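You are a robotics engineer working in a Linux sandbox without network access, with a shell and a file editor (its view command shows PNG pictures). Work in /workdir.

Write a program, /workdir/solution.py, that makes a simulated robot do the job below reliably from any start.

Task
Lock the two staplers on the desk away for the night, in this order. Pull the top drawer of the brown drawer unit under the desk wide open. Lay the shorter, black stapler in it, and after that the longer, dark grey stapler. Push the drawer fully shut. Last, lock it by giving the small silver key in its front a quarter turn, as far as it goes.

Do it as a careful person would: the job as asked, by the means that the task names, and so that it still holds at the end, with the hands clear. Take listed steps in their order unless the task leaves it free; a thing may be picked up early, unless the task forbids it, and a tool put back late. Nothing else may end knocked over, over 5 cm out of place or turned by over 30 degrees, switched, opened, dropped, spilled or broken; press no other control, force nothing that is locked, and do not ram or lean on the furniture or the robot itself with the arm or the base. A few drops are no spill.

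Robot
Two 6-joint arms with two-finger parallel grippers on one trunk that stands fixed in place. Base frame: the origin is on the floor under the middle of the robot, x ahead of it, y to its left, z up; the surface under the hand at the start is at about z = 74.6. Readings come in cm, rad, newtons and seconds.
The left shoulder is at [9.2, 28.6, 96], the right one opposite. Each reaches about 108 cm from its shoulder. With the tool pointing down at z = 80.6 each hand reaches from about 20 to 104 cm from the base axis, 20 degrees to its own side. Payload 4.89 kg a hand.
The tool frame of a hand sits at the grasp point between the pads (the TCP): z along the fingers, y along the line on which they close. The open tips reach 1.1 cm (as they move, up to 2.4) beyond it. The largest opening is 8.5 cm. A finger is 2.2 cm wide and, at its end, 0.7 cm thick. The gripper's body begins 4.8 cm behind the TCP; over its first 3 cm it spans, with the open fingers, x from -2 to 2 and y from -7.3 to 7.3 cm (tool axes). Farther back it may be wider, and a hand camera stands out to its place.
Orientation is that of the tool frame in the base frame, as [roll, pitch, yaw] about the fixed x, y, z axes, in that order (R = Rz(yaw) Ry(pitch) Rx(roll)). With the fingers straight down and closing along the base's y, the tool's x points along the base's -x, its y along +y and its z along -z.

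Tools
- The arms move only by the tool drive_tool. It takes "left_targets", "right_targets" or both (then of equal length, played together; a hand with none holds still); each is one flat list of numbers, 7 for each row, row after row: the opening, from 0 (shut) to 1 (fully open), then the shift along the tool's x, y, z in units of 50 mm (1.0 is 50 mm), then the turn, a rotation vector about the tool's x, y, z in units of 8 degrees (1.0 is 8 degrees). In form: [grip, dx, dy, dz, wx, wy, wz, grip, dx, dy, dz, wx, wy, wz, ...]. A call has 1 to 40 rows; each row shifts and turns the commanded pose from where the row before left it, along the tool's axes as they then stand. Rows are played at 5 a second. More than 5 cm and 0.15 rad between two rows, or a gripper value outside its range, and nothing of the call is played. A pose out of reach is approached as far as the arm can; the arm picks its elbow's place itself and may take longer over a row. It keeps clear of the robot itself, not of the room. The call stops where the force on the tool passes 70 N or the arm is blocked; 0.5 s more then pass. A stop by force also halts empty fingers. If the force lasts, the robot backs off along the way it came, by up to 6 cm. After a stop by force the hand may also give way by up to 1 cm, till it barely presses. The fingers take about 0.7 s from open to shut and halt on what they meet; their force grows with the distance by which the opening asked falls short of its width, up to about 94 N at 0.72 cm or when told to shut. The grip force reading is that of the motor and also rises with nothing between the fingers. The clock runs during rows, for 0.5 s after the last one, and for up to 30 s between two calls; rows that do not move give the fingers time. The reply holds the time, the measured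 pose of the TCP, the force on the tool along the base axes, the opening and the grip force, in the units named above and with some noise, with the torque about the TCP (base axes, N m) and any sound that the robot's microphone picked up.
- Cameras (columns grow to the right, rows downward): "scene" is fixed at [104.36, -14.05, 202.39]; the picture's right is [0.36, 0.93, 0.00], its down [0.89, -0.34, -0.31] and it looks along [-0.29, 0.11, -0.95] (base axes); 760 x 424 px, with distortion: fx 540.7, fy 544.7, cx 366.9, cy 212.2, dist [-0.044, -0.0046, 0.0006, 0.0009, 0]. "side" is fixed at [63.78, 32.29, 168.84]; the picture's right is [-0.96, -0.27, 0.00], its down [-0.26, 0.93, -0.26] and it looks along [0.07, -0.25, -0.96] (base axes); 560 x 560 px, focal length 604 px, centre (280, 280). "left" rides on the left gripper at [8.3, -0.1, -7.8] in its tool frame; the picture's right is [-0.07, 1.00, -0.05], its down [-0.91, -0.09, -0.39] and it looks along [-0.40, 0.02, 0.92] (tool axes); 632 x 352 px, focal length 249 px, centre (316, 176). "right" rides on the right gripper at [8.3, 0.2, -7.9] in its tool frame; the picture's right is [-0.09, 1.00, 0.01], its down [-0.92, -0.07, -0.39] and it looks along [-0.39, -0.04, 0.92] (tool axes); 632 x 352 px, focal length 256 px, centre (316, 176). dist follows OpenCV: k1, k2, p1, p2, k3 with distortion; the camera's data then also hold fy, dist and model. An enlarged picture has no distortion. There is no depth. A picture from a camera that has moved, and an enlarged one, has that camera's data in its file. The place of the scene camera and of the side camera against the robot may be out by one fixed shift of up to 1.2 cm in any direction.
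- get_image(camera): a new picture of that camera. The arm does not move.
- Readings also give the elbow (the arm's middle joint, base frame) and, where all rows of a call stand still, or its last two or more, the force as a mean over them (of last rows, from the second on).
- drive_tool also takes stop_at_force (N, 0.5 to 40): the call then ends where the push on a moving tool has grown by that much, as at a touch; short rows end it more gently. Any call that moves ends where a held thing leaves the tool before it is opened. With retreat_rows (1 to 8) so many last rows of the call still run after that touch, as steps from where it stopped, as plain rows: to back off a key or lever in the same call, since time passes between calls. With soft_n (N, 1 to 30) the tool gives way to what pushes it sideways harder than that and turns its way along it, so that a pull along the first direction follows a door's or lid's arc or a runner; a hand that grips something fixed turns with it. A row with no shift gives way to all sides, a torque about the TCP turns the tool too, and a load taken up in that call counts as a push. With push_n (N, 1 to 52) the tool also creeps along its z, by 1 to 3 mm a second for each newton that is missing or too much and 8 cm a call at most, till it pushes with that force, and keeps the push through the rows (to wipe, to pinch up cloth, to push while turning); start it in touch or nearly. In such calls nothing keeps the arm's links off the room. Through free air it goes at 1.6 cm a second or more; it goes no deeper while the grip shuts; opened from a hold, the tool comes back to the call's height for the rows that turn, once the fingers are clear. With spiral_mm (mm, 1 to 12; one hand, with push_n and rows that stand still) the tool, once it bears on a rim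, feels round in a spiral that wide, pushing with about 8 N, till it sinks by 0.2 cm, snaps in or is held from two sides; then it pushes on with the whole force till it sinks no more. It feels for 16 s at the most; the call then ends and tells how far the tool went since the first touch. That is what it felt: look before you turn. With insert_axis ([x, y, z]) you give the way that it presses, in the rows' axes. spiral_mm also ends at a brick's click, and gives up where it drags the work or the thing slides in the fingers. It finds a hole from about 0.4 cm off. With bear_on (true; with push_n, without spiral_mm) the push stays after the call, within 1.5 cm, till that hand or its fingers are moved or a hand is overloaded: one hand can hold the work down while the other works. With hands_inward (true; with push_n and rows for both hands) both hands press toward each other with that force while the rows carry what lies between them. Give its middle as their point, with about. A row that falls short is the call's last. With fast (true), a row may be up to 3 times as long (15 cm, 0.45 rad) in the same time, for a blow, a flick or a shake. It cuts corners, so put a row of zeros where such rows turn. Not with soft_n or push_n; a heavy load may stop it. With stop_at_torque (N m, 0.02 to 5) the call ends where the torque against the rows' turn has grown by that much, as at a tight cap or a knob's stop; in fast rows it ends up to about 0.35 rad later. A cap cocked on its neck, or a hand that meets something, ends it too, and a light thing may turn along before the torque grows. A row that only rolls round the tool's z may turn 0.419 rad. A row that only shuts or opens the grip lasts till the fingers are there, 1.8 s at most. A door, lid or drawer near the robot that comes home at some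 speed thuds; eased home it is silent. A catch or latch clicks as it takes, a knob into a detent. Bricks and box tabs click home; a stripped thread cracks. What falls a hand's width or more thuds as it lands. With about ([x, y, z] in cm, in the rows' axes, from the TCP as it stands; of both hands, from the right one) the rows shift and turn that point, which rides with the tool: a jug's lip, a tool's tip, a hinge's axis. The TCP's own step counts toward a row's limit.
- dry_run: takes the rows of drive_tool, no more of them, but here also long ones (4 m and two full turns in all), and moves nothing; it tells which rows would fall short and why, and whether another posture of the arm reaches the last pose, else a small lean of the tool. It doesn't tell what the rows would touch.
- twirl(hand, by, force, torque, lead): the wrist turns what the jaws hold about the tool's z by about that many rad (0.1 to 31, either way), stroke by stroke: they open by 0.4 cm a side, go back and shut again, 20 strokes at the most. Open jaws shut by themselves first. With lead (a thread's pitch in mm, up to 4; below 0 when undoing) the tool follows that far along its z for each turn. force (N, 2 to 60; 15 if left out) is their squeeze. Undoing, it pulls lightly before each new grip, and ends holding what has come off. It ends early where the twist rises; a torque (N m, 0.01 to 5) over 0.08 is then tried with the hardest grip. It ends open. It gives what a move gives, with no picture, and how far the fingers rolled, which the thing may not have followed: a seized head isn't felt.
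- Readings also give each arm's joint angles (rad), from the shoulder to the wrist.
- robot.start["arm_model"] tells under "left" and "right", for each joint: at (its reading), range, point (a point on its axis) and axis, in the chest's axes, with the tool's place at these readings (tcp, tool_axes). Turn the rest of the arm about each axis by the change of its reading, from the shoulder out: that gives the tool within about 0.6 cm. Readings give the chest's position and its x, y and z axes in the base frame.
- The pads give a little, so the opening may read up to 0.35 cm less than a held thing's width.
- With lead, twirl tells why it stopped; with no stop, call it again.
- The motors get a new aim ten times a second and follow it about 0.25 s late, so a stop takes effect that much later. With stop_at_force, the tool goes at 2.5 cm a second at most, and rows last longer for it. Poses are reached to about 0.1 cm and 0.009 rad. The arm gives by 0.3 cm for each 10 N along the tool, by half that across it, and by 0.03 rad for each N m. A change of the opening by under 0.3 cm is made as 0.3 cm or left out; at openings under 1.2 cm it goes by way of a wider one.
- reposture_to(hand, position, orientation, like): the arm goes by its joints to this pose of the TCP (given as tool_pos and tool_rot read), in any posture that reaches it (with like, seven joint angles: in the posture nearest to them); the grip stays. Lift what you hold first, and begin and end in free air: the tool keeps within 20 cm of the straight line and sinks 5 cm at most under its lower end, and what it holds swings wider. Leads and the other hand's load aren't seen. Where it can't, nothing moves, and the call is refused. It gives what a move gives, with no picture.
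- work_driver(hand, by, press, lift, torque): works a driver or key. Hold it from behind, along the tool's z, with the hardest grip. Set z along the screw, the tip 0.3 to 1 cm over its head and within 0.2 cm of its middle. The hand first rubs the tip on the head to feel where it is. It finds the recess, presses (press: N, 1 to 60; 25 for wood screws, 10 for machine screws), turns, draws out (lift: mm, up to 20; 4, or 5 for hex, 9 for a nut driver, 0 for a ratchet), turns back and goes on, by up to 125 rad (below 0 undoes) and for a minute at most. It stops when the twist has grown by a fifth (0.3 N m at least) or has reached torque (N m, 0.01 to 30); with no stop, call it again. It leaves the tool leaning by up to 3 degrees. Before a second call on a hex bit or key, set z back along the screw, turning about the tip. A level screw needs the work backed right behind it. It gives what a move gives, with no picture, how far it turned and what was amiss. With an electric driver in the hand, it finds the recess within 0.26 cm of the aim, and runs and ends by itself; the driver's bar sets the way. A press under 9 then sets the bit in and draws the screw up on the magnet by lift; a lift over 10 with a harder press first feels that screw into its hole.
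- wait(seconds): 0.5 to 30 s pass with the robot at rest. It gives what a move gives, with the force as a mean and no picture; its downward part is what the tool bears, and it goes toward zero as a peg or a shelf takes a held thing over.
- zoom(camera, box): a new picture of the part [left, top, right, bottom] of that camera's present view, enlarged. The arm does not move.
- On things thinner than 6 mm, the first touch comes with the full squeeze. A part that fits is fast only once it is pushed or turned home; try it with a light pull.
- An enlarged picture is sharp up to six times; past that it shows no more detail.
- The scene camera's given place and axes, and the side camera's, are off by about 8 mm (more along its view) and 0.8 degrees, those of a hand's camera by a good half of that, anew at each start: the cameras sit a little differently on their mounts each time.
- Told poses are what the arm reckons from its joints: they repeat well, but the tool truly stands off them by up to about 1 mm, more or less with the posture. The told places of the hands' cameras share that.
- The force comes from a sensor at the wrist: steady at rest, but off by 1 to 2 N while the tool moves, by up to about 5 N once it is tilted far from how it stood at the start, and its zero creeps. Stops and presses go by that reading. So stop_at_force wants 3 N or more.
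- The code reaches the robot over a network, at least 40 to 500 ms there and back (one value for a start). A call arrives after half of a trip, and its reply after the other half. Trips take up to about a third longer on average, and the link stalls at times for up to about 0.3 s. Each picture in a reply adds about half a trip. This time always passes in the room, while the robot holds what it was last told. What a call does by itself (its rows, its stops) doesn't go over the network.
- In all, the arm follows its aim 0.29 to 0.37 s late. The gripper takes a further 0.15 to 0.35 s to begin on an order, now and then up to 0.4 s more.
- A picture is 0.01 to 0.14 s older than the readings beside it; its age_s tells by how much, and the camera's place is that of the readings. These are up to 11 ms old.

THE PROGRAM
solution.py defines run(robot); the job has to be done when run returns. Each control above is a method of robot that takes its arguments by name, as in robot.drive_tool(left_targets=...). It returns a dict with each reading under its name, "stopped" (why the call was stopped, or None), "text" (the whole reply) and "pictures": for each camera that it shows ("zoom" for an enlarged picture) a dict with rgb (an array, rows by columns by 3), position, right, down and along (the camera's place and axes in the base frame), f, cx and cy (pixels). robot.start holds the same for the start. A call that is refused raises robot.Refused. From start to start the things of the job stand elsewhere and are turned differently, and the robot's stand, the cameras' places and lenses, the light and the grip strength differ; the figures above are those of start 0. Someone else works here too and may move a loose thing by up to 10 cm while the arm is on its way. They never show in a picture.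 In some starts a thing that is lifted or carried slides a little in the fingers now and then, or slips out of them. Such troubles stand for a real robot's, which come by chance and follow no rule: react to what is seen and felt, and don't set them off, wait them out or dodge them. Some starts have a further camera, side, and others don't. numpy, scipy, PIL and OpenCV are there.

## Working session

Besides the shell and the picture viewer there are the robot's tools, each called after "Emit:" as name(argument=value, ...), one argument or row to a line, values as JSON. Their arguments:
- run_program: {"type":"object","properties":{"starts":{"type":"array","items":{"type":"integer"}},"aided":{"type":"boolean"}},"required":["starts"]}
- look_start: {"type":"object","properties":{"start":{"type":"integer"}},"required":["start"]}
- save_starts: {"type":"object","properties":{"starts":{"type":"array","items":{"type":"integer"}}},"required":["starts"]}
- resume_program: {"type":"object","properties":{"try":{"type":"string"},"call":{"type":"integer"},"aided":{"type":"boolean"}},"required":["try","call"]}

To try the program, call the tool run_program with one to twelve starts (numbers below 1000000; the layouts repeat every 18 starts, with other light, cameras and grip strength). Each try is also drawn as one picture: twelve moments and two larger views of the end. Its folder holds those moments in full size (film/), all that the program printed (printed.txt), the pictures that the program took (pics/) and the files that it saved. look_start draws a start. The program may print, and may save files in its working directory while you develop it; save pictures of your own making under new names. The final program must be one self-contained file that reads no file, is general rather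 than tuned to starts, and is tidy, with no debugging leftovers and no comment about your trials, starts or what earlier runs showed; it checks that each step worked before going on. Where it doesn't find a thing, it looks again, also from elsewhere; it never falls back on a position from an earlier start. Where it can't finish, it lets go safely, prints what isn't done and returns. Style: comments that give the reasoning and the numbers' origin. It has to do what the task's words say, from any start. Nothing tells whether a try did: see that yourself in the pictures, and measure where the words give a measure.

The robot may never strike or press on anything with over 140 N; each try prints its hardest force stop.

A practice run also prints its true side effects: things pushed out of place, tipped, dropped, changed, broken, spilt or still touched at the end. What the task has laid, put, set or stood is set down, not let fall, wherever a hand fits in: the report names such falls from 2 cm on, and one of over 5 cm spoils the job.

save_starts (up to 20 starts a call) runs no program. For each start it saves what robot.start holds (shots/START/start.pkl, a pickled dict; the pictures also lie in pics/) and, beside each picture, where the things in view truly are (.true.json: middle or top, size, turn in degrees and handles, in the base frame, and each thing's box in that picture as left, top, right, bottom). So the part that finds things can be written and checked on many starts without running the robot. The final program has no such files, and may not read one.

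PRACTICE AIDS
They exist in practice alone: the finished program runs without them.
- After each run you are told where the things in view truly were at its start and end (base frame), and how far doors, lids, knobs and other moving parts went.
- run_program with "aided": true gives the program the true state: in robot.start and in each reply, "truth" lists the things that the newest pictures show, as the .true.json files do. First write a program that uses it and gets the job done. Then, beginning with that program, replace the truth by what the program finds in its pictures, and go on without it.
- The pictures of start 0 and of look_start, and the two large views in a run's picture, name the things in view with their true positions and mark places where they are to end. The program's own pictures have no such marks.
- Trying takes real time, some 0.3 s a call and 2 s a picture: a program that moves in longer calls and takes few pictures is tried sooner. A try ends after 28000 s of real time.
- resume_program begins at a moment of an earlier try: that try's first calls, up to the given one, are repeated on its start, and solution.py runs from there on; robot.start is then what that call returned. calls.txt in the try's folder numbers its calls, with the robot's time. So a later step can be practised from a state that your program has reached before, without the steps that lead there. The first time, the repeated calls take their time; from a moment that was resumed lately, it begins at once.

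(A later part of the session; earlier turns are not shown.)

Emit:
run_program(
  starts=[7002,7003,7004,7005,7006,7007,7008,7009,7010],
)

```text
start 7002: the program ran to its end; ended at 233 s after 100 calls; force stops 0; side effects: none; picture: runs/014_start7002/film.png
truly, at the start (base frame, cm): top drawer middle [109.7, 14.9, 49.3], slid to 0.0 (shut 0.0, open 35.0); black stapler middle [83.4, -17.4, 76.2], turned -139.0 degrees; grey stapler middle [55.5, -34.3, 76.2], turned 0.0 degrees; drawer key middle [86.9, 14.5, 57.5], turned to 0.0 degrees (shut 0.0, open 90.0); grey stapler lever middle [55.5, -33.5, 79.0], turned to -0.0 degrees (shut 0.0, open 10.0); grey stapler tray middle [55.5, -33.1, 77.3], slid to 0.02 (shut 0.0, open 8.2); black stapler release button middle [79.4, -12.9, 76.2], slid to -0.0 (shut 0.0, open 0.3); black stapler lever middle [83.7, -17.8, 78.8], turned to -0.0 degrees (shut 0.0, open 12.0)
truly, at the end (base frame, cm): top drawer middle [109.7, 14.9, 49.3], slid to 0.0 (shut 0.0, open 35.0); black stapler middle [112.6, 18.6, 48.2], turned -132.0 degrees; grey stapler middle [105.7, 10.9, 48.2], turned 48.0 degrees; drawer key middle [86.9, 14.5, 57.5], turned to 90.0 degrees (shut 0.0, open 90.0); letter scale tare button middle [34.1, -92.3, 76.5], slid to -0.0 (shut 0.0, open 0.2); binder clip middle [28.2, -98.5, 76.3], turned 167.0 degrees; letter scale middle [44.2, -93.8, 75.5], turned -131.0 degrees; pen middle [21.6, -105.9, 75.1], turned -123.0 degrees; marker pen middle [23.3, -110.0, 75.5], turned -135.0 degrees; delivery note middle [57.1, -78.5, 74.6], its own corners [[53.0, -66.3, 74.6], [44.3, -78.2, 74.6], [61.1, -90.7, 74.6], [69.9, -78.8, 74.6]], 100% lying open; crumpled paper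 ball middle [43.5, -109.9, 76.6], turned -131.0 degrees; grey stapler lever middle [105.1, 11.4, 51.0], turned to -0.0 degrees (shut 0.0, open 10.0); grey stapler tray middle [104.8, 11.7, 49.3], slid to 0.02 (shut 0.0, open 8.2)
truly, parts that move: top drawer slides from 0 (shut) to 350 (open) mm: 0 at the start, 0 to 350 on the way, 0 at the end; drawer key turns from 0 (shut) to 90 (open) degrees: 0 at the start, 0 to 90 on the way, 90 at the end; grey stapler lever turns from 0 (shut) to 10 (open) degrees: -0 at the start, -0 to -0 on the way, -0 at the end; grey stapler tray slides from 0 (shut) to 82 (open) mm: 0.2 at the start, 0.2 to 0.2 on the way, 0.2 at the end; black stapler release button slides from 0 (shut) to 3 (open) mm: -0 at the start, -0 to -0 on the way, -0 at the end; black stapler lever turns from 0 (shut) to 12 (open) degrees: -0 at the start, -0 to -0 on the way, -0 at the end; middle drawer slides from 0 (shut) to 350 (open) mm: 0 at the start, 0 to 0 on the way, 0 at the end; letter scale tare button slides from 0 (shut) to 2 (open) mm: -0 at the start, -0 to -0 on the way, -0 at the end
Done: both staplers lie in the top drawer, which is shut and locked.

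start 7003: the program ran to its end; ended at 254 s after 109 calls; force stops 0; side effects: none; picture: runs/014_start7003/film.png
truly, at the start (base frame, cm): top drawer middle [108.6, 7.7, 50.4], slid to 0.0 (shut 0.0, open 35.0); black stapler middle [56.8, -36.0, 77.3], turned -4.0 degrees; grey stapler middle [60.6, -50.0, 77.3], turned -48.0 degrees; drawer key middle [85.8, 9.2, 58.6], turned to 0.0 degrees (shut 0.0, open 90.0); black stapler lever middle [56.8, -35.5, 79.9], turned to -0.0 degrees (shut 0.0, open 12.0); black stapler tray middle [56.9, -34.8, 78.4], slid to 0.02 (shut 0.0, open 8.2); black stapler magazine middle [56.8, -36.3, 78.9], turned to 0.0 degrees (shut 0.0, open 8.0); grey stapler lever middle [61.2, -49.4, 80.1], turned to -0.0 degrees (shut 0.0, open 10.0); grey stapler tray middle [61.4, -49.2, 78.4], slid to 0.02 (shut 0.0, open 8.2); grey stapler magazine middle [60.3, -50.2, 78.9], turned to 0.0 degrees (shut 0.0, open 6.0); invoice bottom sheet middle [76.0, -54.2, 75.7], its own corners [[73.1, -41.7, 75.7], [63.2, -52.7, 75.7], [78.9, -66.7, 75.7], [88.7, -55.6, 75.7]], 100% lying open; invoice top sheet middle [76.5, -54.1, 75.8], its own corners [[73.9, -41.5, 75.8], [63.8, -52.3, 75.8], [79.1, -66.7, 75.8], [89.2, -55.9, 75.8]], 100% lying open
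truly, at the end (base frame, cm): top drawer middle [108.6, 7.7, 50.4], slid to -0.0 (shut 0.0, open 35.0); black stapler middle [111.6, 10.8, 49.3], turned 44.0 degrees; grey stapler middle [104.3, 4.2, 49.3], turned 43.0 degrees; drawer key middle [85.7, 9.1, 58.6], turned to 90.0 degrees (shut 0.0, open 90.0); letter scale tare button middle [24.3, -92.9, 77.6], slid to -0.0 (shut 0.0, open 0.2); binder clip middle [17.9, -98.6, 77.3], turned 161.0 degrees; letter scale middle [34.2, -95.3, 76.6], turned -136.0 degrees; pen middle [10.7, -105.4, 76.2], turned -128.0 degrees; delivery note middle [48.3, -81.1, 75.7], its own corners [[45.3, -68.6, 75.7], [35.6, -79.8, 75.7], [51.4, -93.6, 75.8], [61.1, -82.5, 75.7]], 100% lying open; marker pen middle [12.0, -109.7, 76.6], turned -140.0 degrees; crumpled paper ball middle [32.1, -111.2, 77.7], turned -136.0 degrees; lock bar middle [86.4, 5.4, 38.0], slid to 0.47 (shut 0.0, open 0.6); grey stapler lever middle [103.8, 4.7, 52.1], turned to -0.0 degrees (shut 0.0, open 10.0); eraser middle [45.3, -108.3, 76.3], turned 59.0 degrees; grey stapler tray middle [103.5, 5.0, 50.4], slid to 0.02 (shut 0.0, open 8.2)
truly, parts that move: top drawer slides from 0 (shut) to 350 (open) mm: 0 at the start, 0 to 350 on the way, -0 at the end; drawer key turns from 0 (shut) to 90 (open) degrees: 0 at the start, 0 to 90 on the way, 90 at the end; black stapler lever turns from 0 (shut) to 12 (open) degrees: -0 at the start, -0 to -0 on the way, -0 at the end; black stapler tray slides from 0 (shut) to 82 (open) mm: 0.2 at the start, 0.2 to 0.2 on the way, 0.2 at the end; black stapler magazine turns from 0 (shut) to 8 (open) degrees: 0 at the start, 0 to 0 on the way, 0 at the end; grey stapler lever turns from 0 (shut) to 10 (open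) degrees: -0 at the start, -0 to -0 on the way, -0 at the end; grey stapler tray slides from 0 (shut) to 82 (open) mm: 0.2 at the start, 0.2 to 0.2 on the way, 0.2 at the end; grey stapler magazine turns from 0 (shut) to 6 (open) degrees: 0 at the start, 0 to 0 on the way, 0 at the end
Done: both staplers lie in the top drawer, which is shut and locked.

start 7004: the program ran to its end; ended at 263 s after 113 calls; force stops 0; side effects: none; picture: runs/014_start7004/film.png
truly, at the start (base frame, cm): top drawer middle [106.6, 20.0, 50.3], slid to 0.0 (shut 0.0, open 35.0); black stapler middle [76.1, -5.6, 77.2], turned 33.0 degrees; grey stapler middle [53.0, -28.1, 77.2], turned 29.0 degrees; drawer key middle [83.7, 19.6, 58.5], turned to 0.0 degrees (shut 0.0, open 90.0); grey stapler lever middle [52.6, -27.4, 80.0], turned to -0.0 degrees (shut 0.0, open 10.0); black stapler lever middle [75.8, -5.3, 79.8], turned to -0.0 degrees (shut 0.0, open 12.0); grey stapler tray middle [52.4, -27.1, 78.3], slid to 0.02 (shut 0.0, open 8.2); black stapler tray middle [75.4, -4.7, 78.3], slid to 0.02 (shut 0.0, open 8.2)
truly, at the end (base frame, cm): top drawer middle [106.6, 20.0, 50.3], slid to 0.0 (shut 0.0, open 35.0); black stapler middle [108.7, 23.3, 49.3], turned -172.0 degrees; grey stapler middle [102.3, 16.2, 49.2], turned 49.0 degrees; drawer key middle [83.7, 19.5, 58.5], turned to 90.0 degrees (shut 0.0, open 90.0); letter scale tare button middle [31.0, -87.2, 77.5], slid to -0.0 (shut 0.0, open 0.2); binder clip middle [25.0, -93.4, 76.4], turned -111.0 degrees; letter scale middle [41.1, -88.8, 76.5], turned -131.0 degrees; pen middle [18.4, -100.8, 76.1], turned -123.0 degrees; delivery note middle [53.9, -73.5, 75.6],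 its own corners [[49.9, -61.3, 75.6], [41.1, -73.2, 75.6], [58.0, -85.7, 75.7], [66.8, -73.8, 75.6]], 100% lying open; marker pen middle [20.1, -105.0, 76.5], turned -135.0 degrees; crumpled paper ball middle [40.3, -104.8, 77.6], turned -131.0 degrees; lock bar middle [84.7, 15.9, 37.9], slid to 0.47 (shut 0.0, open 0.6); grey stapler lever middle [101.7, 16.7, 52.0], turned to -0.0 degrees (shut 0.0, open 10.0); eraser middle [53.2, -100.8, 76.2], turned -116.0 degrees; grey stapler tray middle [101.5, 16.9, 50.3], slid to 0.02 (shut 0.0, open 8.2)
truly, parts that move: top drawer slides from 0 (shut) to 350 (open) mm: 0 at the start, 0 to 350 on the way, 0 at the end; drawer key turns from 0 (shut) to 90 (open) degrees: 0 at the start, 0 to 90 on the way, 90 at the end; grey stapler lever turns from 0 (shut) to 10 (open) degrees: -0 at the start, -0 to -0 on the way, -0 at the end; black stapler lever turns from 0 (shut) to 12 (open) degrees: -0 at the start, -0 to -0 on the way, -0 at the end; grey stapler tray slides from 0 (shut) to 82 (open) mm: 0.2 at the start, 0.2 to 0.2 on the way, 0.2 at the end; black stapler tray slides from 0 (shut) to 82 (open) mm: 0.2 at the start, 0 to 0.2 on the way, 0 at the end; middle drawer slides from 0 (shut) to 350 (open) mm: 0 at the start, 0 to 0 on the way, 0 at the end; grey stapler magazine turns from 0 (shut) to 6 (open) degrees: 0 at the start, 0 to 0 on the way, 0 at the end
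The black stapler has slipped out of the fingers: looking for it.
Done: both staplers lie in the top drawer, which is shut and locked.

start 7005: the program ran to its end; ended at 257 s after 125 calls; force stops 0; side effects: none; picture: runs/014_start7005/film.png
truly, at the start (base frame, cm): top drawer middle [105.5, 11.2, 50.2], slid to 0.0 (shut 0.0, open 35.0); black stapler middle [51.8, -30.9, 77.1], turned 103.0 degrees; grey stapler middle [44.3, -52.8, 77.1], turned -36.0 degrees; drawer key middle [82.7, 11.8, 58.4], turned to 0.0 degrees (shut 0.0, open 90.0); black stapler release button middle [57.6, -29.5, 77.0], slid to -0.0 (shut 0.0, open 0.3); black stapler lever middle [51.3, -31.0, 79.7], turned to -0.0 degrees (shut 0.0, open 12.0); black stapler magazine middle [52.1, -30.8, 78.7], turned to 0.0 degrees (shut 0.0, open 8.0); black stapler tray middle [50.7, -31.2, 78.2], slid to 0.02 (shut 0.0, open 8.2)
truly, at the end (base frame, cm): top drawer middle [105.5, 11.2, 50.2], slid to 0.0 (shut 0.0, open 35.0); black stapler middle [108.4, 14.8, 49.1], turned 46.0 degrees; grey stapler middle [101.5, 7.5, 49.1], turned 46.0 degrees; drawer key middle [82.6, 11.8, 58.3], turned to 90.0 degrees (shut 0.0, open 90.0); letter scale tare button middle [25.0, -92.5, 77.4], slid to -0.0 (shut 0.0, open 0.2); binder clip middle [18.9, -98.3, 76.4], turned -114.0 degrees; letter scale middle [35.0, -94.5, 76.4], turned -134.0 degrees; pen middle [11.9, -105.5, 76.0], turned -126.0 degrees; delivery note middle [48.6, -79.8, 75.5], its own corners [[45.1, -67.4, 75.5], [35.8, -78.9, 75.5], [52.1, -92.1, 75.5], [61.4, -80.6, 75.5]], 100% lying open; marker pen middle [13.4, -109.7, 76.4], turned -138.0 degrees; crumpled paper ball middle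 [33.5, -110.5, 77.4], turned -134.0 degrees; lock bar middle [83.4, 8.1, 37.8], slid to 0.47 (shut 0.0, open 0.6); eraser middle [46.6, -107.0, 76.1], turned -119.0 degrees; grey stapler lever middle [100.9, 8.0, 51.9], turned to -0.0 degrees (shut 0.0, open 10.0)
truly, parts that move: top drawer slides from 0 (shut) to 350 (open) mm: 0 at the start, 0 to 350 on the way, 0 at the end; drawer key turns from 0 (shut) to 90 (open) degrees: 0 at the start, 0 to 90 on the way, 90 at the end; black stapler release button slides from 0 (shut) to 3 (open) mm: -0 at the start, -0 to -0 on the way, -0 at the end; black stapler lever turns from 0 (shut) to 12 (open) degrees: -0 at the start, -0 to -0 on the way, -0 at the end; black stapler magazine turns from 0 (shut) to 8 (open) degrees: 0 at the start, 0 to 0 on the way, 0 at the end; black stapler tray slides from 0 (shut) to 82 (open) mm: 0.2 at the start, 0.2 to 0.2 on the way, 0.2 at the end; grey stapler magazine turns from 0 (shut) to 6 (open) degrees: 0 at the start, 0 to 0 on the way, 0 at the end; grey stapler lever turns from 0 (shut) to 10 (open) degrees: -0 at the start, -0 to -0 on the way, -0 at the end
Done: both staplers lie in the top drawer, which is shut and locked.

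start 7006: the program ran to its end; ended at 248 s after 97 calls; force stops 0; side effects: none; picture: runs/014_start7006/film.png
truly, at the start (base frame, cm): top drawer middle [76.1, 81.9, 50.4], slid to 0.0 (shut 0.0, open 35.0); black stapler middle [78.5, 33.9, 77.3], turned 81.0 degrees; grey stapler middle [67.3, 21.2, 77.3], turned -151.0 degrees; drawer key middle [57.9, 68.1, 58.6], turned to 0.0 degrees (shut 0.0, open 90.0); grey stapler lever middle [67.7, 20.6, 80.1], turned to -0.0 degrees (shut 0.0, open 10.0); grey stapler release button middle [63.9, 27.4, 77.3], slid to -0.0 (shut 0.0, open 0.3); black stapler lever middle [78.0, 34.0, 79.9], turned to -0.0 degrees (shut 0.0, open 12.0); black stapler tray middle [77.3, 34.1, 78.4], slid to 0.02 (shut 0.0, open 8.2)
truly, at the end (base frame, cm): top drawer middle [76.1, 81.9, 50.4], slid to 0.0 (shut 0.0, open 35.0); black stapler middle [76.4, 86.6, 49.3], turned 85.0 degrees; grey stapler middle [74.7, 76.5, 49.3], turned -95.0 degrees; drawer key middle [57.9, 68.1, 58.6], turned to 90.0 degrees (shut 0.0, open 90.0); grey stapler release button middle [67.7, 77.2, 49.3], slid to -0.0 (shut 0.0, open 0.3); grey stapler lever middle [75.5, 76.5, 52.1], turned to -0.0 degrees (shut 0.0, open 10.0); letter scale tare button middle [78.4, -49.2, 77.6], slid to -0.0 (shut 0.0, open 0.2); black stapler lever middle [75.9, 86.7, 51.9], turned to -0.0 degrees (shut 0.0, open 12.0); binder clip middle [77.2, -57.7, 76.6], turned -75.0 degrees; black stapler tray middle [75.2, 86.7, 50.4], slid to 0.02 (shut 0.0, open 8.2)
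truly, parts that move: top drawer slides from 0 (shut) to 350 (open) mm: 0 at the start, 0 to 350 on the way, 0 at the end; drawer key turns from 0 (shut) to 90 (open) degrees: 0 at the start, 0 to 90 on the way, 90 at the end; grey stapler lever turns from 0 (shut) to 10 (open) degrees: -0 at the start, -0 to -0 on the way, -0 at the end; grey stapler release button slides from 0 (shut) to 3 (open) mm: -0 at the start, -0 to -0 on the way, -0 at the end; black stapler lever turns from 0 (shut) to 12 (open) degrees: -0 at the start, -0 to -0 on the way, -0 at the end; black stapler tray slides from 0 (shut) to 82 (open) mm: 0.2 at the start, 0.2 to 0.2 on the way, 0.2 at the end; letter scale tare button slides from 0 (shut) to 2 (open) mm: -0 at the start, -0 to -0 on the way, -0 at the end; middle drawer slides from 0 (shut) to 350 (open) mm: 0 at the start, 0 to 0 on the way, 0 at the end
Done: both staplers lie in the top drawer, which is shut and locked.

start 7007: the program ran to its end; ended at 273 s after 109 calls; force stops 0; side effects: none; picture: runs/014_start7007/film.png
truly, at the start (base frame, cm): top drawer middle [110.5, 5.3, 48.9], slid to 0.0 (shut 0.0, open 35.0); black stapler middle [58.8, -28.1, 75.8], turned 13.0 degrees; grey stapler middle [65.6, -40.0, 75.8], turned 90.0 degrees; drawer key middle [87.8, 7.6, 57.1], turned to 0.0 degrees (shut 0.0, open 90.0); black stapler lever middle [58.7, -27.7, 78.4], turned to -0.0 degrees (shut 0.0, open 12.0); black stapler tray middle [58.6, -27.0, 76.9], slid to 0.02 (shut 0.0, open 8.2); grey stapler lever middle [64.8, -40.0, 78.6], turned to -0.0 degrees (shut 0.0, open 10.0); grey stapler tray middle [64.4, -40.0, 76.9], slid to 0.02 (shut 0.0, open 8.2); grey stapler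 release button middle [72.6, -40.0, 75.7], slid to -0.0 (shut 0.0, open 0.3); invoice bottom sheet middle [76.0, -55.4, 74.2], its own corners [[73.5, -42.8, 74.2], [63.3, -53.6, 74.2], [78.5, -68.0, 74.2], [88.7, -57.3, 74.2]], 100% lying open; invoice top sheet middle [76.5, -55.4, 74.3], its own corners [[74.3, -42.7, 74.3], [63.8, -53.2, 74.3], [78.7, -68.0, 74.3], [89.1, -57.6, 74.3]], 100% lying open
truly, at the end (base frame, cm): top drawer middle [110.5, 5.3, 48.9], slid to 0.0 (shut 0.0, open 35.0); black stapler middle [113.5, 8.6, 47.8], turned 42.0 degrees; drawer key middle [87.7, 7.5, 57.1], turned to 90.0 degrees (shut 0.0, open 90.0); letter scale tare button middle [23.1, -92.5, 76.1], slid to -0.0 (shut 0.0, open 0.2); binder clip middle [16.5, -97.9, 75.0], turned -118.0 degrees; letter scale middle [33.0, -95.2, 75.1], turned -138.0 degrees; pen middle [9.1, -104.6, 74.7], turned -130.0 degrees; delivery note middle [47.5, -81.5, 74.2], its own corners [[44.9, -68.9, 74.2], [34.8, -79.7, 74.2], [50.1, -94.0, 74.2], [60.2, -83.2, 74.2]], 100% lying open; marker pen middle [10.3, -108.9, 75.1], turned -142.0 degrees; crumpled paper ball middle [30.3, -111.1, 76.1], turned -138.0 degrees; lock bar middle [88.3, 3.8, 36.5], slid to 0.47 (shut 0.0, open 0.6); eraser middle [43.6, -108.5, 75.3], turned -123.0 degrees
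truly, parts that move: top drawer slides from 0 (shut) to 350 (open) mm: 0 at the start, 0 to 350 on the way, 0 at the end; drawer key turns from 0 (shut) to 90 (open) degrees: 0 at the start, 0 to 90 on the way, 90 at the end; black stapler lever turns from 0 (shut) to 12 (open) degrees: -0 at the start, -0 to -0 on the way, -0 at the end; black stapler tray slides from 0 (shut) to 82 (open) mm: 0.2 at the start, 0.2 to 0.2 on the way, 0.2 at the end; grey stapler lever turns from 0 (shut) to 10 (open) degrees: -0 at the start, -0 to 0.1 on the way, -0 at the end; grey stapler tray slides from 0 (shut) to 82 (open) mm: 0.2 at the start, 0.2 to 0.2 on the way, 0.2 at the end; grey stapler release button slides from 0 (shut) to 3 (open) mm: -0 at the start, -0 to -0 on the way, -0 at the end; middle drawer slides from 0 (shut) to 350 (open) mm: 0 at the start, 0 to 0 on the way, 0 at the end
Done: both staplers lie in the top drawer, which is shut and locked.

start 7008: the program ran to its end; ended at 243 s after 111 calls; force stops 0; side effects: none; picture: runs/014_start7008/film.png
truly, at the start (base frame, cm): top drawer middle [118.1, 6.9, 49.1], slid to 0.0 (shut 0.0, open 35.0); black stapler middle [90.5, -13.1, 76.0], turned -89.0 degrees; grey stapler middle [59.1, -34.9, 76.0], turned 121.0 degrees; drawer key middle [95.3, 8.5, 57.3], turned to 0.0 degrees (shut 0.0, open 90.0); grey stapler release button middle [65.1, -31.3, 75.9], slid to -0.0 (shut 0.0, open 0.3); grey stapler lever middle [58.4, -35.3, 78.8], turned to -0.0 degrees (shut 0.0, open 10.0); black stapler release button middle [84.5, -13.2, 75.9], slid to -0.0 (shut 0.0, open 0.3); black stapler lever middle [91.0, -13.1, 78.6], turned to -0.0 degrees (shut 0.0, open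 12.0); black stapler magazine middle [90.2, -13.1, 77.6], turned to 0.0 degrees (shut 0.0, open 8.0); black stapler tray middle [91.7, -13.1, 77.1], slid to 0.02 (shut 0.0, open 8.2); invoice bottom sheet middle [85.3, -54.8, 74.4], its own corners [[82.5, -42.3, 74.4], [72.6, -53.3, 74.4], [88.2, -67.3, 74.4], [98.1, -56.3, 74.4]], 100% lying open; invoice top sheet middle [85.8, -54.8, 74.5], its own corners [[83.3, -42.2, 74.5], [73.1, -52.9, 74.5], [88.4, -67.3, 74.5], [98.5, -56.6, 74.5]], 100% lying open
truly, at the end (base frame, cm): top drawer middle [118.1, 6.9, 49.1], slid to 0.0 (shut 0.0, open 35.0); black stapler middle [123.1, 8.2, 48.0], turned -137.0 degrees; grey stapler middle [115.7, 1.4, 48.0], turned 44.0 degrees; drawer key middle [95.3, 8.5, 57.3], turned to 90.0 degrees (shut 0.0, open 90.0); letter scale tare button middle [33.6, -93.4, 76.3], slid to -0.0 (shut 0.0, open 0.2); binder clip middle [27.1, -99.0, 75.2], turned -116.0 degrees; letter scale middle [43.5, -95.8, 75.3], turned -136.0 degrees; pen middle [19.9, -105.9, 74.9], turned -128.0 degrees; marker pen middle [21.2, -110.2, 75.3], turned -140.0 degrees; delivery note middle [57.6, -81.7, 74.4], its own corners [[54.6, -69.2, 74.4], [44.8, -80.3, 74.4], [60.6, -94.2, 74.4], [70.4, -83.1, 74.4]], 100% lying open
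truly, parts that move: top drawer slides from 0 (shut) to 350 (open) mm: 0 at the start, 0 to 350 on the way, 0 at the end; drawer key turns from 0 (shut) to 90 (open) degrees: 0 at the start, 0 to 90 on the way, 90 at the end; grey stapler release button slides from 0 (shut) to 3 (open) mm: -0 at the start, -0 to -0 on the way, -0 at the end; grey stapler lever turns from 0 (shut) to 10 (open) degrees: -0 at the start, -0 to -0 on the way, -0 at the end; black stapler release button slides from 0 (shut) to 3 (open) mm: -0 at the start, -0 to -0 on the way, -0 at the end; black stapler lever turns from 0 (shut) to 12 (open) degrees: -0 at the start, -0 to -0 on the way, -0 at the end; black stapler magazine turns from 0 (shut) to 8 (open) degrees: 0 at the start, 0 to 0 on the way, 0 at the end; black stapler tray slides from 0 (shut) to 82 (open) mm: 0.2 at the start, 0.2 to 0.2 on the way, 0.2 at the end
Done: both staplers lie in the top drawer, which is shut and locked.

start 7009: the program ran to its end; ended at 261 s after 117 calls; force stops 0; side effects: none; picture: runs/014_start7009/film.png
truly, at the start (base frame, cm): top drawer middle [113.0, -3.1, 48.7], slid to 0.0 (shut 0.0, open 35.0); black stapler middle [77.4, -34.2, 75.6], turned -144.0 degrees; grey stapler middle [54.4, -41.0, 75.6], turned -149.0 degrees; drawer key middle [90.4, 0.4, 57.0], turned to 0.0 degrees (shut 0.0, open 90.0); black stapler lever middle [77.6, -34.6, 78.2], turned to -0.0 degrees (shut 0.0, open 12.0); grey stapler lever middle [54.8, -41.7, 78.4], turned to -0.0 degrees (shut 0.0, open 10.0); black stapler magazine middle [77.2, -33.9, 77.2], turned to 0.0 degrees (shut 0.0, open 8.0); black stapler release button middle [73.9, -29.4, 75.6], slid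 to -0.0 (shut 0.0, open 0.3); grey stapler release button middle [50.9, -35.0, 75.6], slid to -0.0 (shut 0.0, open 0.3); invoice bottom sheet middle [75.0, -61.8, 74.1], its own corners [[73.2, -49.1, 74.1], [62.4, -59.2, 74.1], [76.8, -74.5, 74.1], [87.6, -64.4, 74.1]], 100% lying open; invoice top sheet middle [75.5, -61.8, 74.1], its own corners [[74.1, -49.1, 74.1], [63.0, -58.9, 74.1], [77.0, -74.6, 74.1], [88.0, -64.7, 74.1]], 100% lying open
truly, at the end (base frame, cm): top drawer middle [113.0, -3.1, 48.7], slid to 0.01 (shut 0.0, open 35.0); black stapler middle [118.4, -2.7, 47.6], turned 39.0 degrees; grey stapler middle [110.0, -8.3, 47.6], turned -142.0 degrees; drawer key middle [90.3, 0.4, 56.9], turned to 90.0 degrees (shut 0.0, open 90.0); letter scale tare button middle [20.1, -95.8, 75.9], slid to -0.0 (shut 0.0, open 0.2); binder clip middle [13.2, -100.8, 74.8], turned -121.0 degrees; letter scale middle [29.8, -99.1, 74.9], turned -141.0 degrees; pen middle [5.4, -107.1, 74.6], turned -133.0 degrees; delivery note middle [45.1, -86.2, 74.1], its own corners [[43.2, -73.5, 74.1], [32.5, -83.7, 74.1], [47.0, -98.9, 74.1], [57.7, -88.7, 74.1]], 100% lying open; marker pen middle [6.4, -111.5, 74.9], turned -145.0 degrees; crumpled paper ball middle [26.3, -114.8, 76.0], turned -141.0 degrees
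truly, parts that move: top drawer slides from 0 (shut) to 350 (open) mm: 0 at the start, 0 to 350 on the way, 0.1 at the end; drawer key turns from 0 (shut) to 90 (open) degrees: 0 at the start, 0 to 90 on the way, 90 at the end; black stapler lever turns from 0 (shut) to 12 (open) degrees: -0 at the start, -0 to 0.3 on the way, -0 at the end; grey stapler lever turns from 0 (shut) to 10 (open) degrees: -0 at the start, -0 to 0.1 on the way, -0 at the end; black stapler magazine turns from 0 (shut) to 8 (open) degrees: 0 at the start, 0 to 0.3 on the way, 0 at the end; black stapler release button slides from 0 (shut) to 3 (open) mm: -0 at the start, -0 to -0 on the way, -0 at the end; grey stapler release button slides from 0 (shut) to 3 (open) mm: -0 at the start, -0 to -0 on the way, -0 at the end; middle drawer slides from 0 (shut) to 350 (open) mm: 0 at the start, 0 to 0 on the way, 0 at the end
Done: both staplers lie in the top drawer, which is shut and locked.

start 7010: the program ran to its end; ended at 222 s after 93 calls; force stops 0; side effects: none; picture: runs/014_start7010/film.png
truly, at the start (base frame, cm): top drawer middle [108.9, 21.9, 49.2], slid to 0.0 (shut 0.0, open 35.0); black stapler middle [77.3, -14.6, 76.2], turned 38.0 degrees; grey stapler middle [61.4, -27.6, 76.2], turned 13.0 degrees; drawer key middle [86.1, 21.3, 57.5], turned to 0.0 degrees (shut 0.0, open 90.0); black stapler lever middle [77.0, -14.3, 78.7], turned to -0.0 degrees (shut 0.0, open 12.0); black stapler tray middle [76.6, -13.7, 77.2], slid to 0.02 (shut 0.0, open 8.2); black stapler magazine middle [77.4, -14.9, 77.7], turned to 0.0 degrees (shut 0.0, open 8.0); grey stapler lever middle [61.2, -26.8, 78.9], turned to -0.0 degrees (shut 0.0, open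 10.0); grey stapler tray middle [61.1, -26.5, 77.2], slid to 0.02 (shut 0.0, open 8.2)
truly, at the end (base frame, cm): top drawer middle [108.9, 21.9, 49.2], slid to 0.01 (shut 0.0, open 35.0); black stapler middle [111.6, 25.5, 48.2], turned 50.0 degrees; grey stapler middle [104.8, 18.1, 48.2], turned 49.0 degrees; drawer key middle [86.0, 21.3, 57.4], turned to 90.0 degrees (shut 0.0, open 90.0); letter scale tare button middle [33.9, -85.8, 76.5], slid to -0.0 (shut 0.0, open 0.2); binder clip middle [28.1, -91.8, 76.2], turned -29.0 degrees; letter scale middle [44.0, -87.3, 75.5], turned -131.0 degrees; pen middle [21.5, -99.5, 75.1], turned -123.0 degrees; delivery note middle [56.8, -71.9, 74.6], its own corners [[52.7, -59.7, 74.6], [44.0, -71.7, 74.6], [60.9, -84.1, 74.6], [69.7, -72.1, 74.6]], 100% lying open; marker pen middle [23.2, -103.6, 75.5], turned -135.0 degrees; crumpled paper ball middle [43.4, -103.4, 76.5], turned -131.0 degrees; lock bar middle [87.0, 17.7, 36.8], slid to 0.47 (shut 0.0, open 0.6); grey stapler lever middle [104.2, 18.6, 50.9], turned to -0.0 degrees (shut 0.0, open 10.0); grey stapler tray middle [103.9, 18.8, 49.2], slid to 0.02 (shut 0.0, open 8.2)
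truly, parts that move: top drawer slides from 0 (shut) to 350 (open) mm: 0 at the start, 0 to 350 on the way, 0.1 at the end; drawer key turns from 0 (shut) to 90 (open) degrees: 0 at the start, 0 to 90 on the way, 90 at the end; black stapler lever turns from 0 (shut) to 12 (open) degrees: -0 at the start, -0 to -0 on the way, -0 at the end; black stapler tray slides from 0 (shut) to 82 (open) mm: 0.2 at the start, 0.2 to 0.2 on the way, 0.2 at the end; black stapler magazine turns from 0 (shut) to 8 (open) degrees: 0 at the start, 0 to 0 on the way, 0 at the end; grey stapler lever turns from 0 (shut) to 10 (open) degrees: -0 at the start, -0 to -0 on the way, -0 at the end; grey stapler tray slides from 0 (shut) to 82 (open) mm: 0.2 at the start, 0.2 to 0.2 on the way, 0.2 at the end; middle drawer slides from 0 (shut) to 350 (open) mm: 0 at the start, 0 to 0 on the way, 0 at the end
Done: both staplers lie in the top drawer, which is shut and locked.
```

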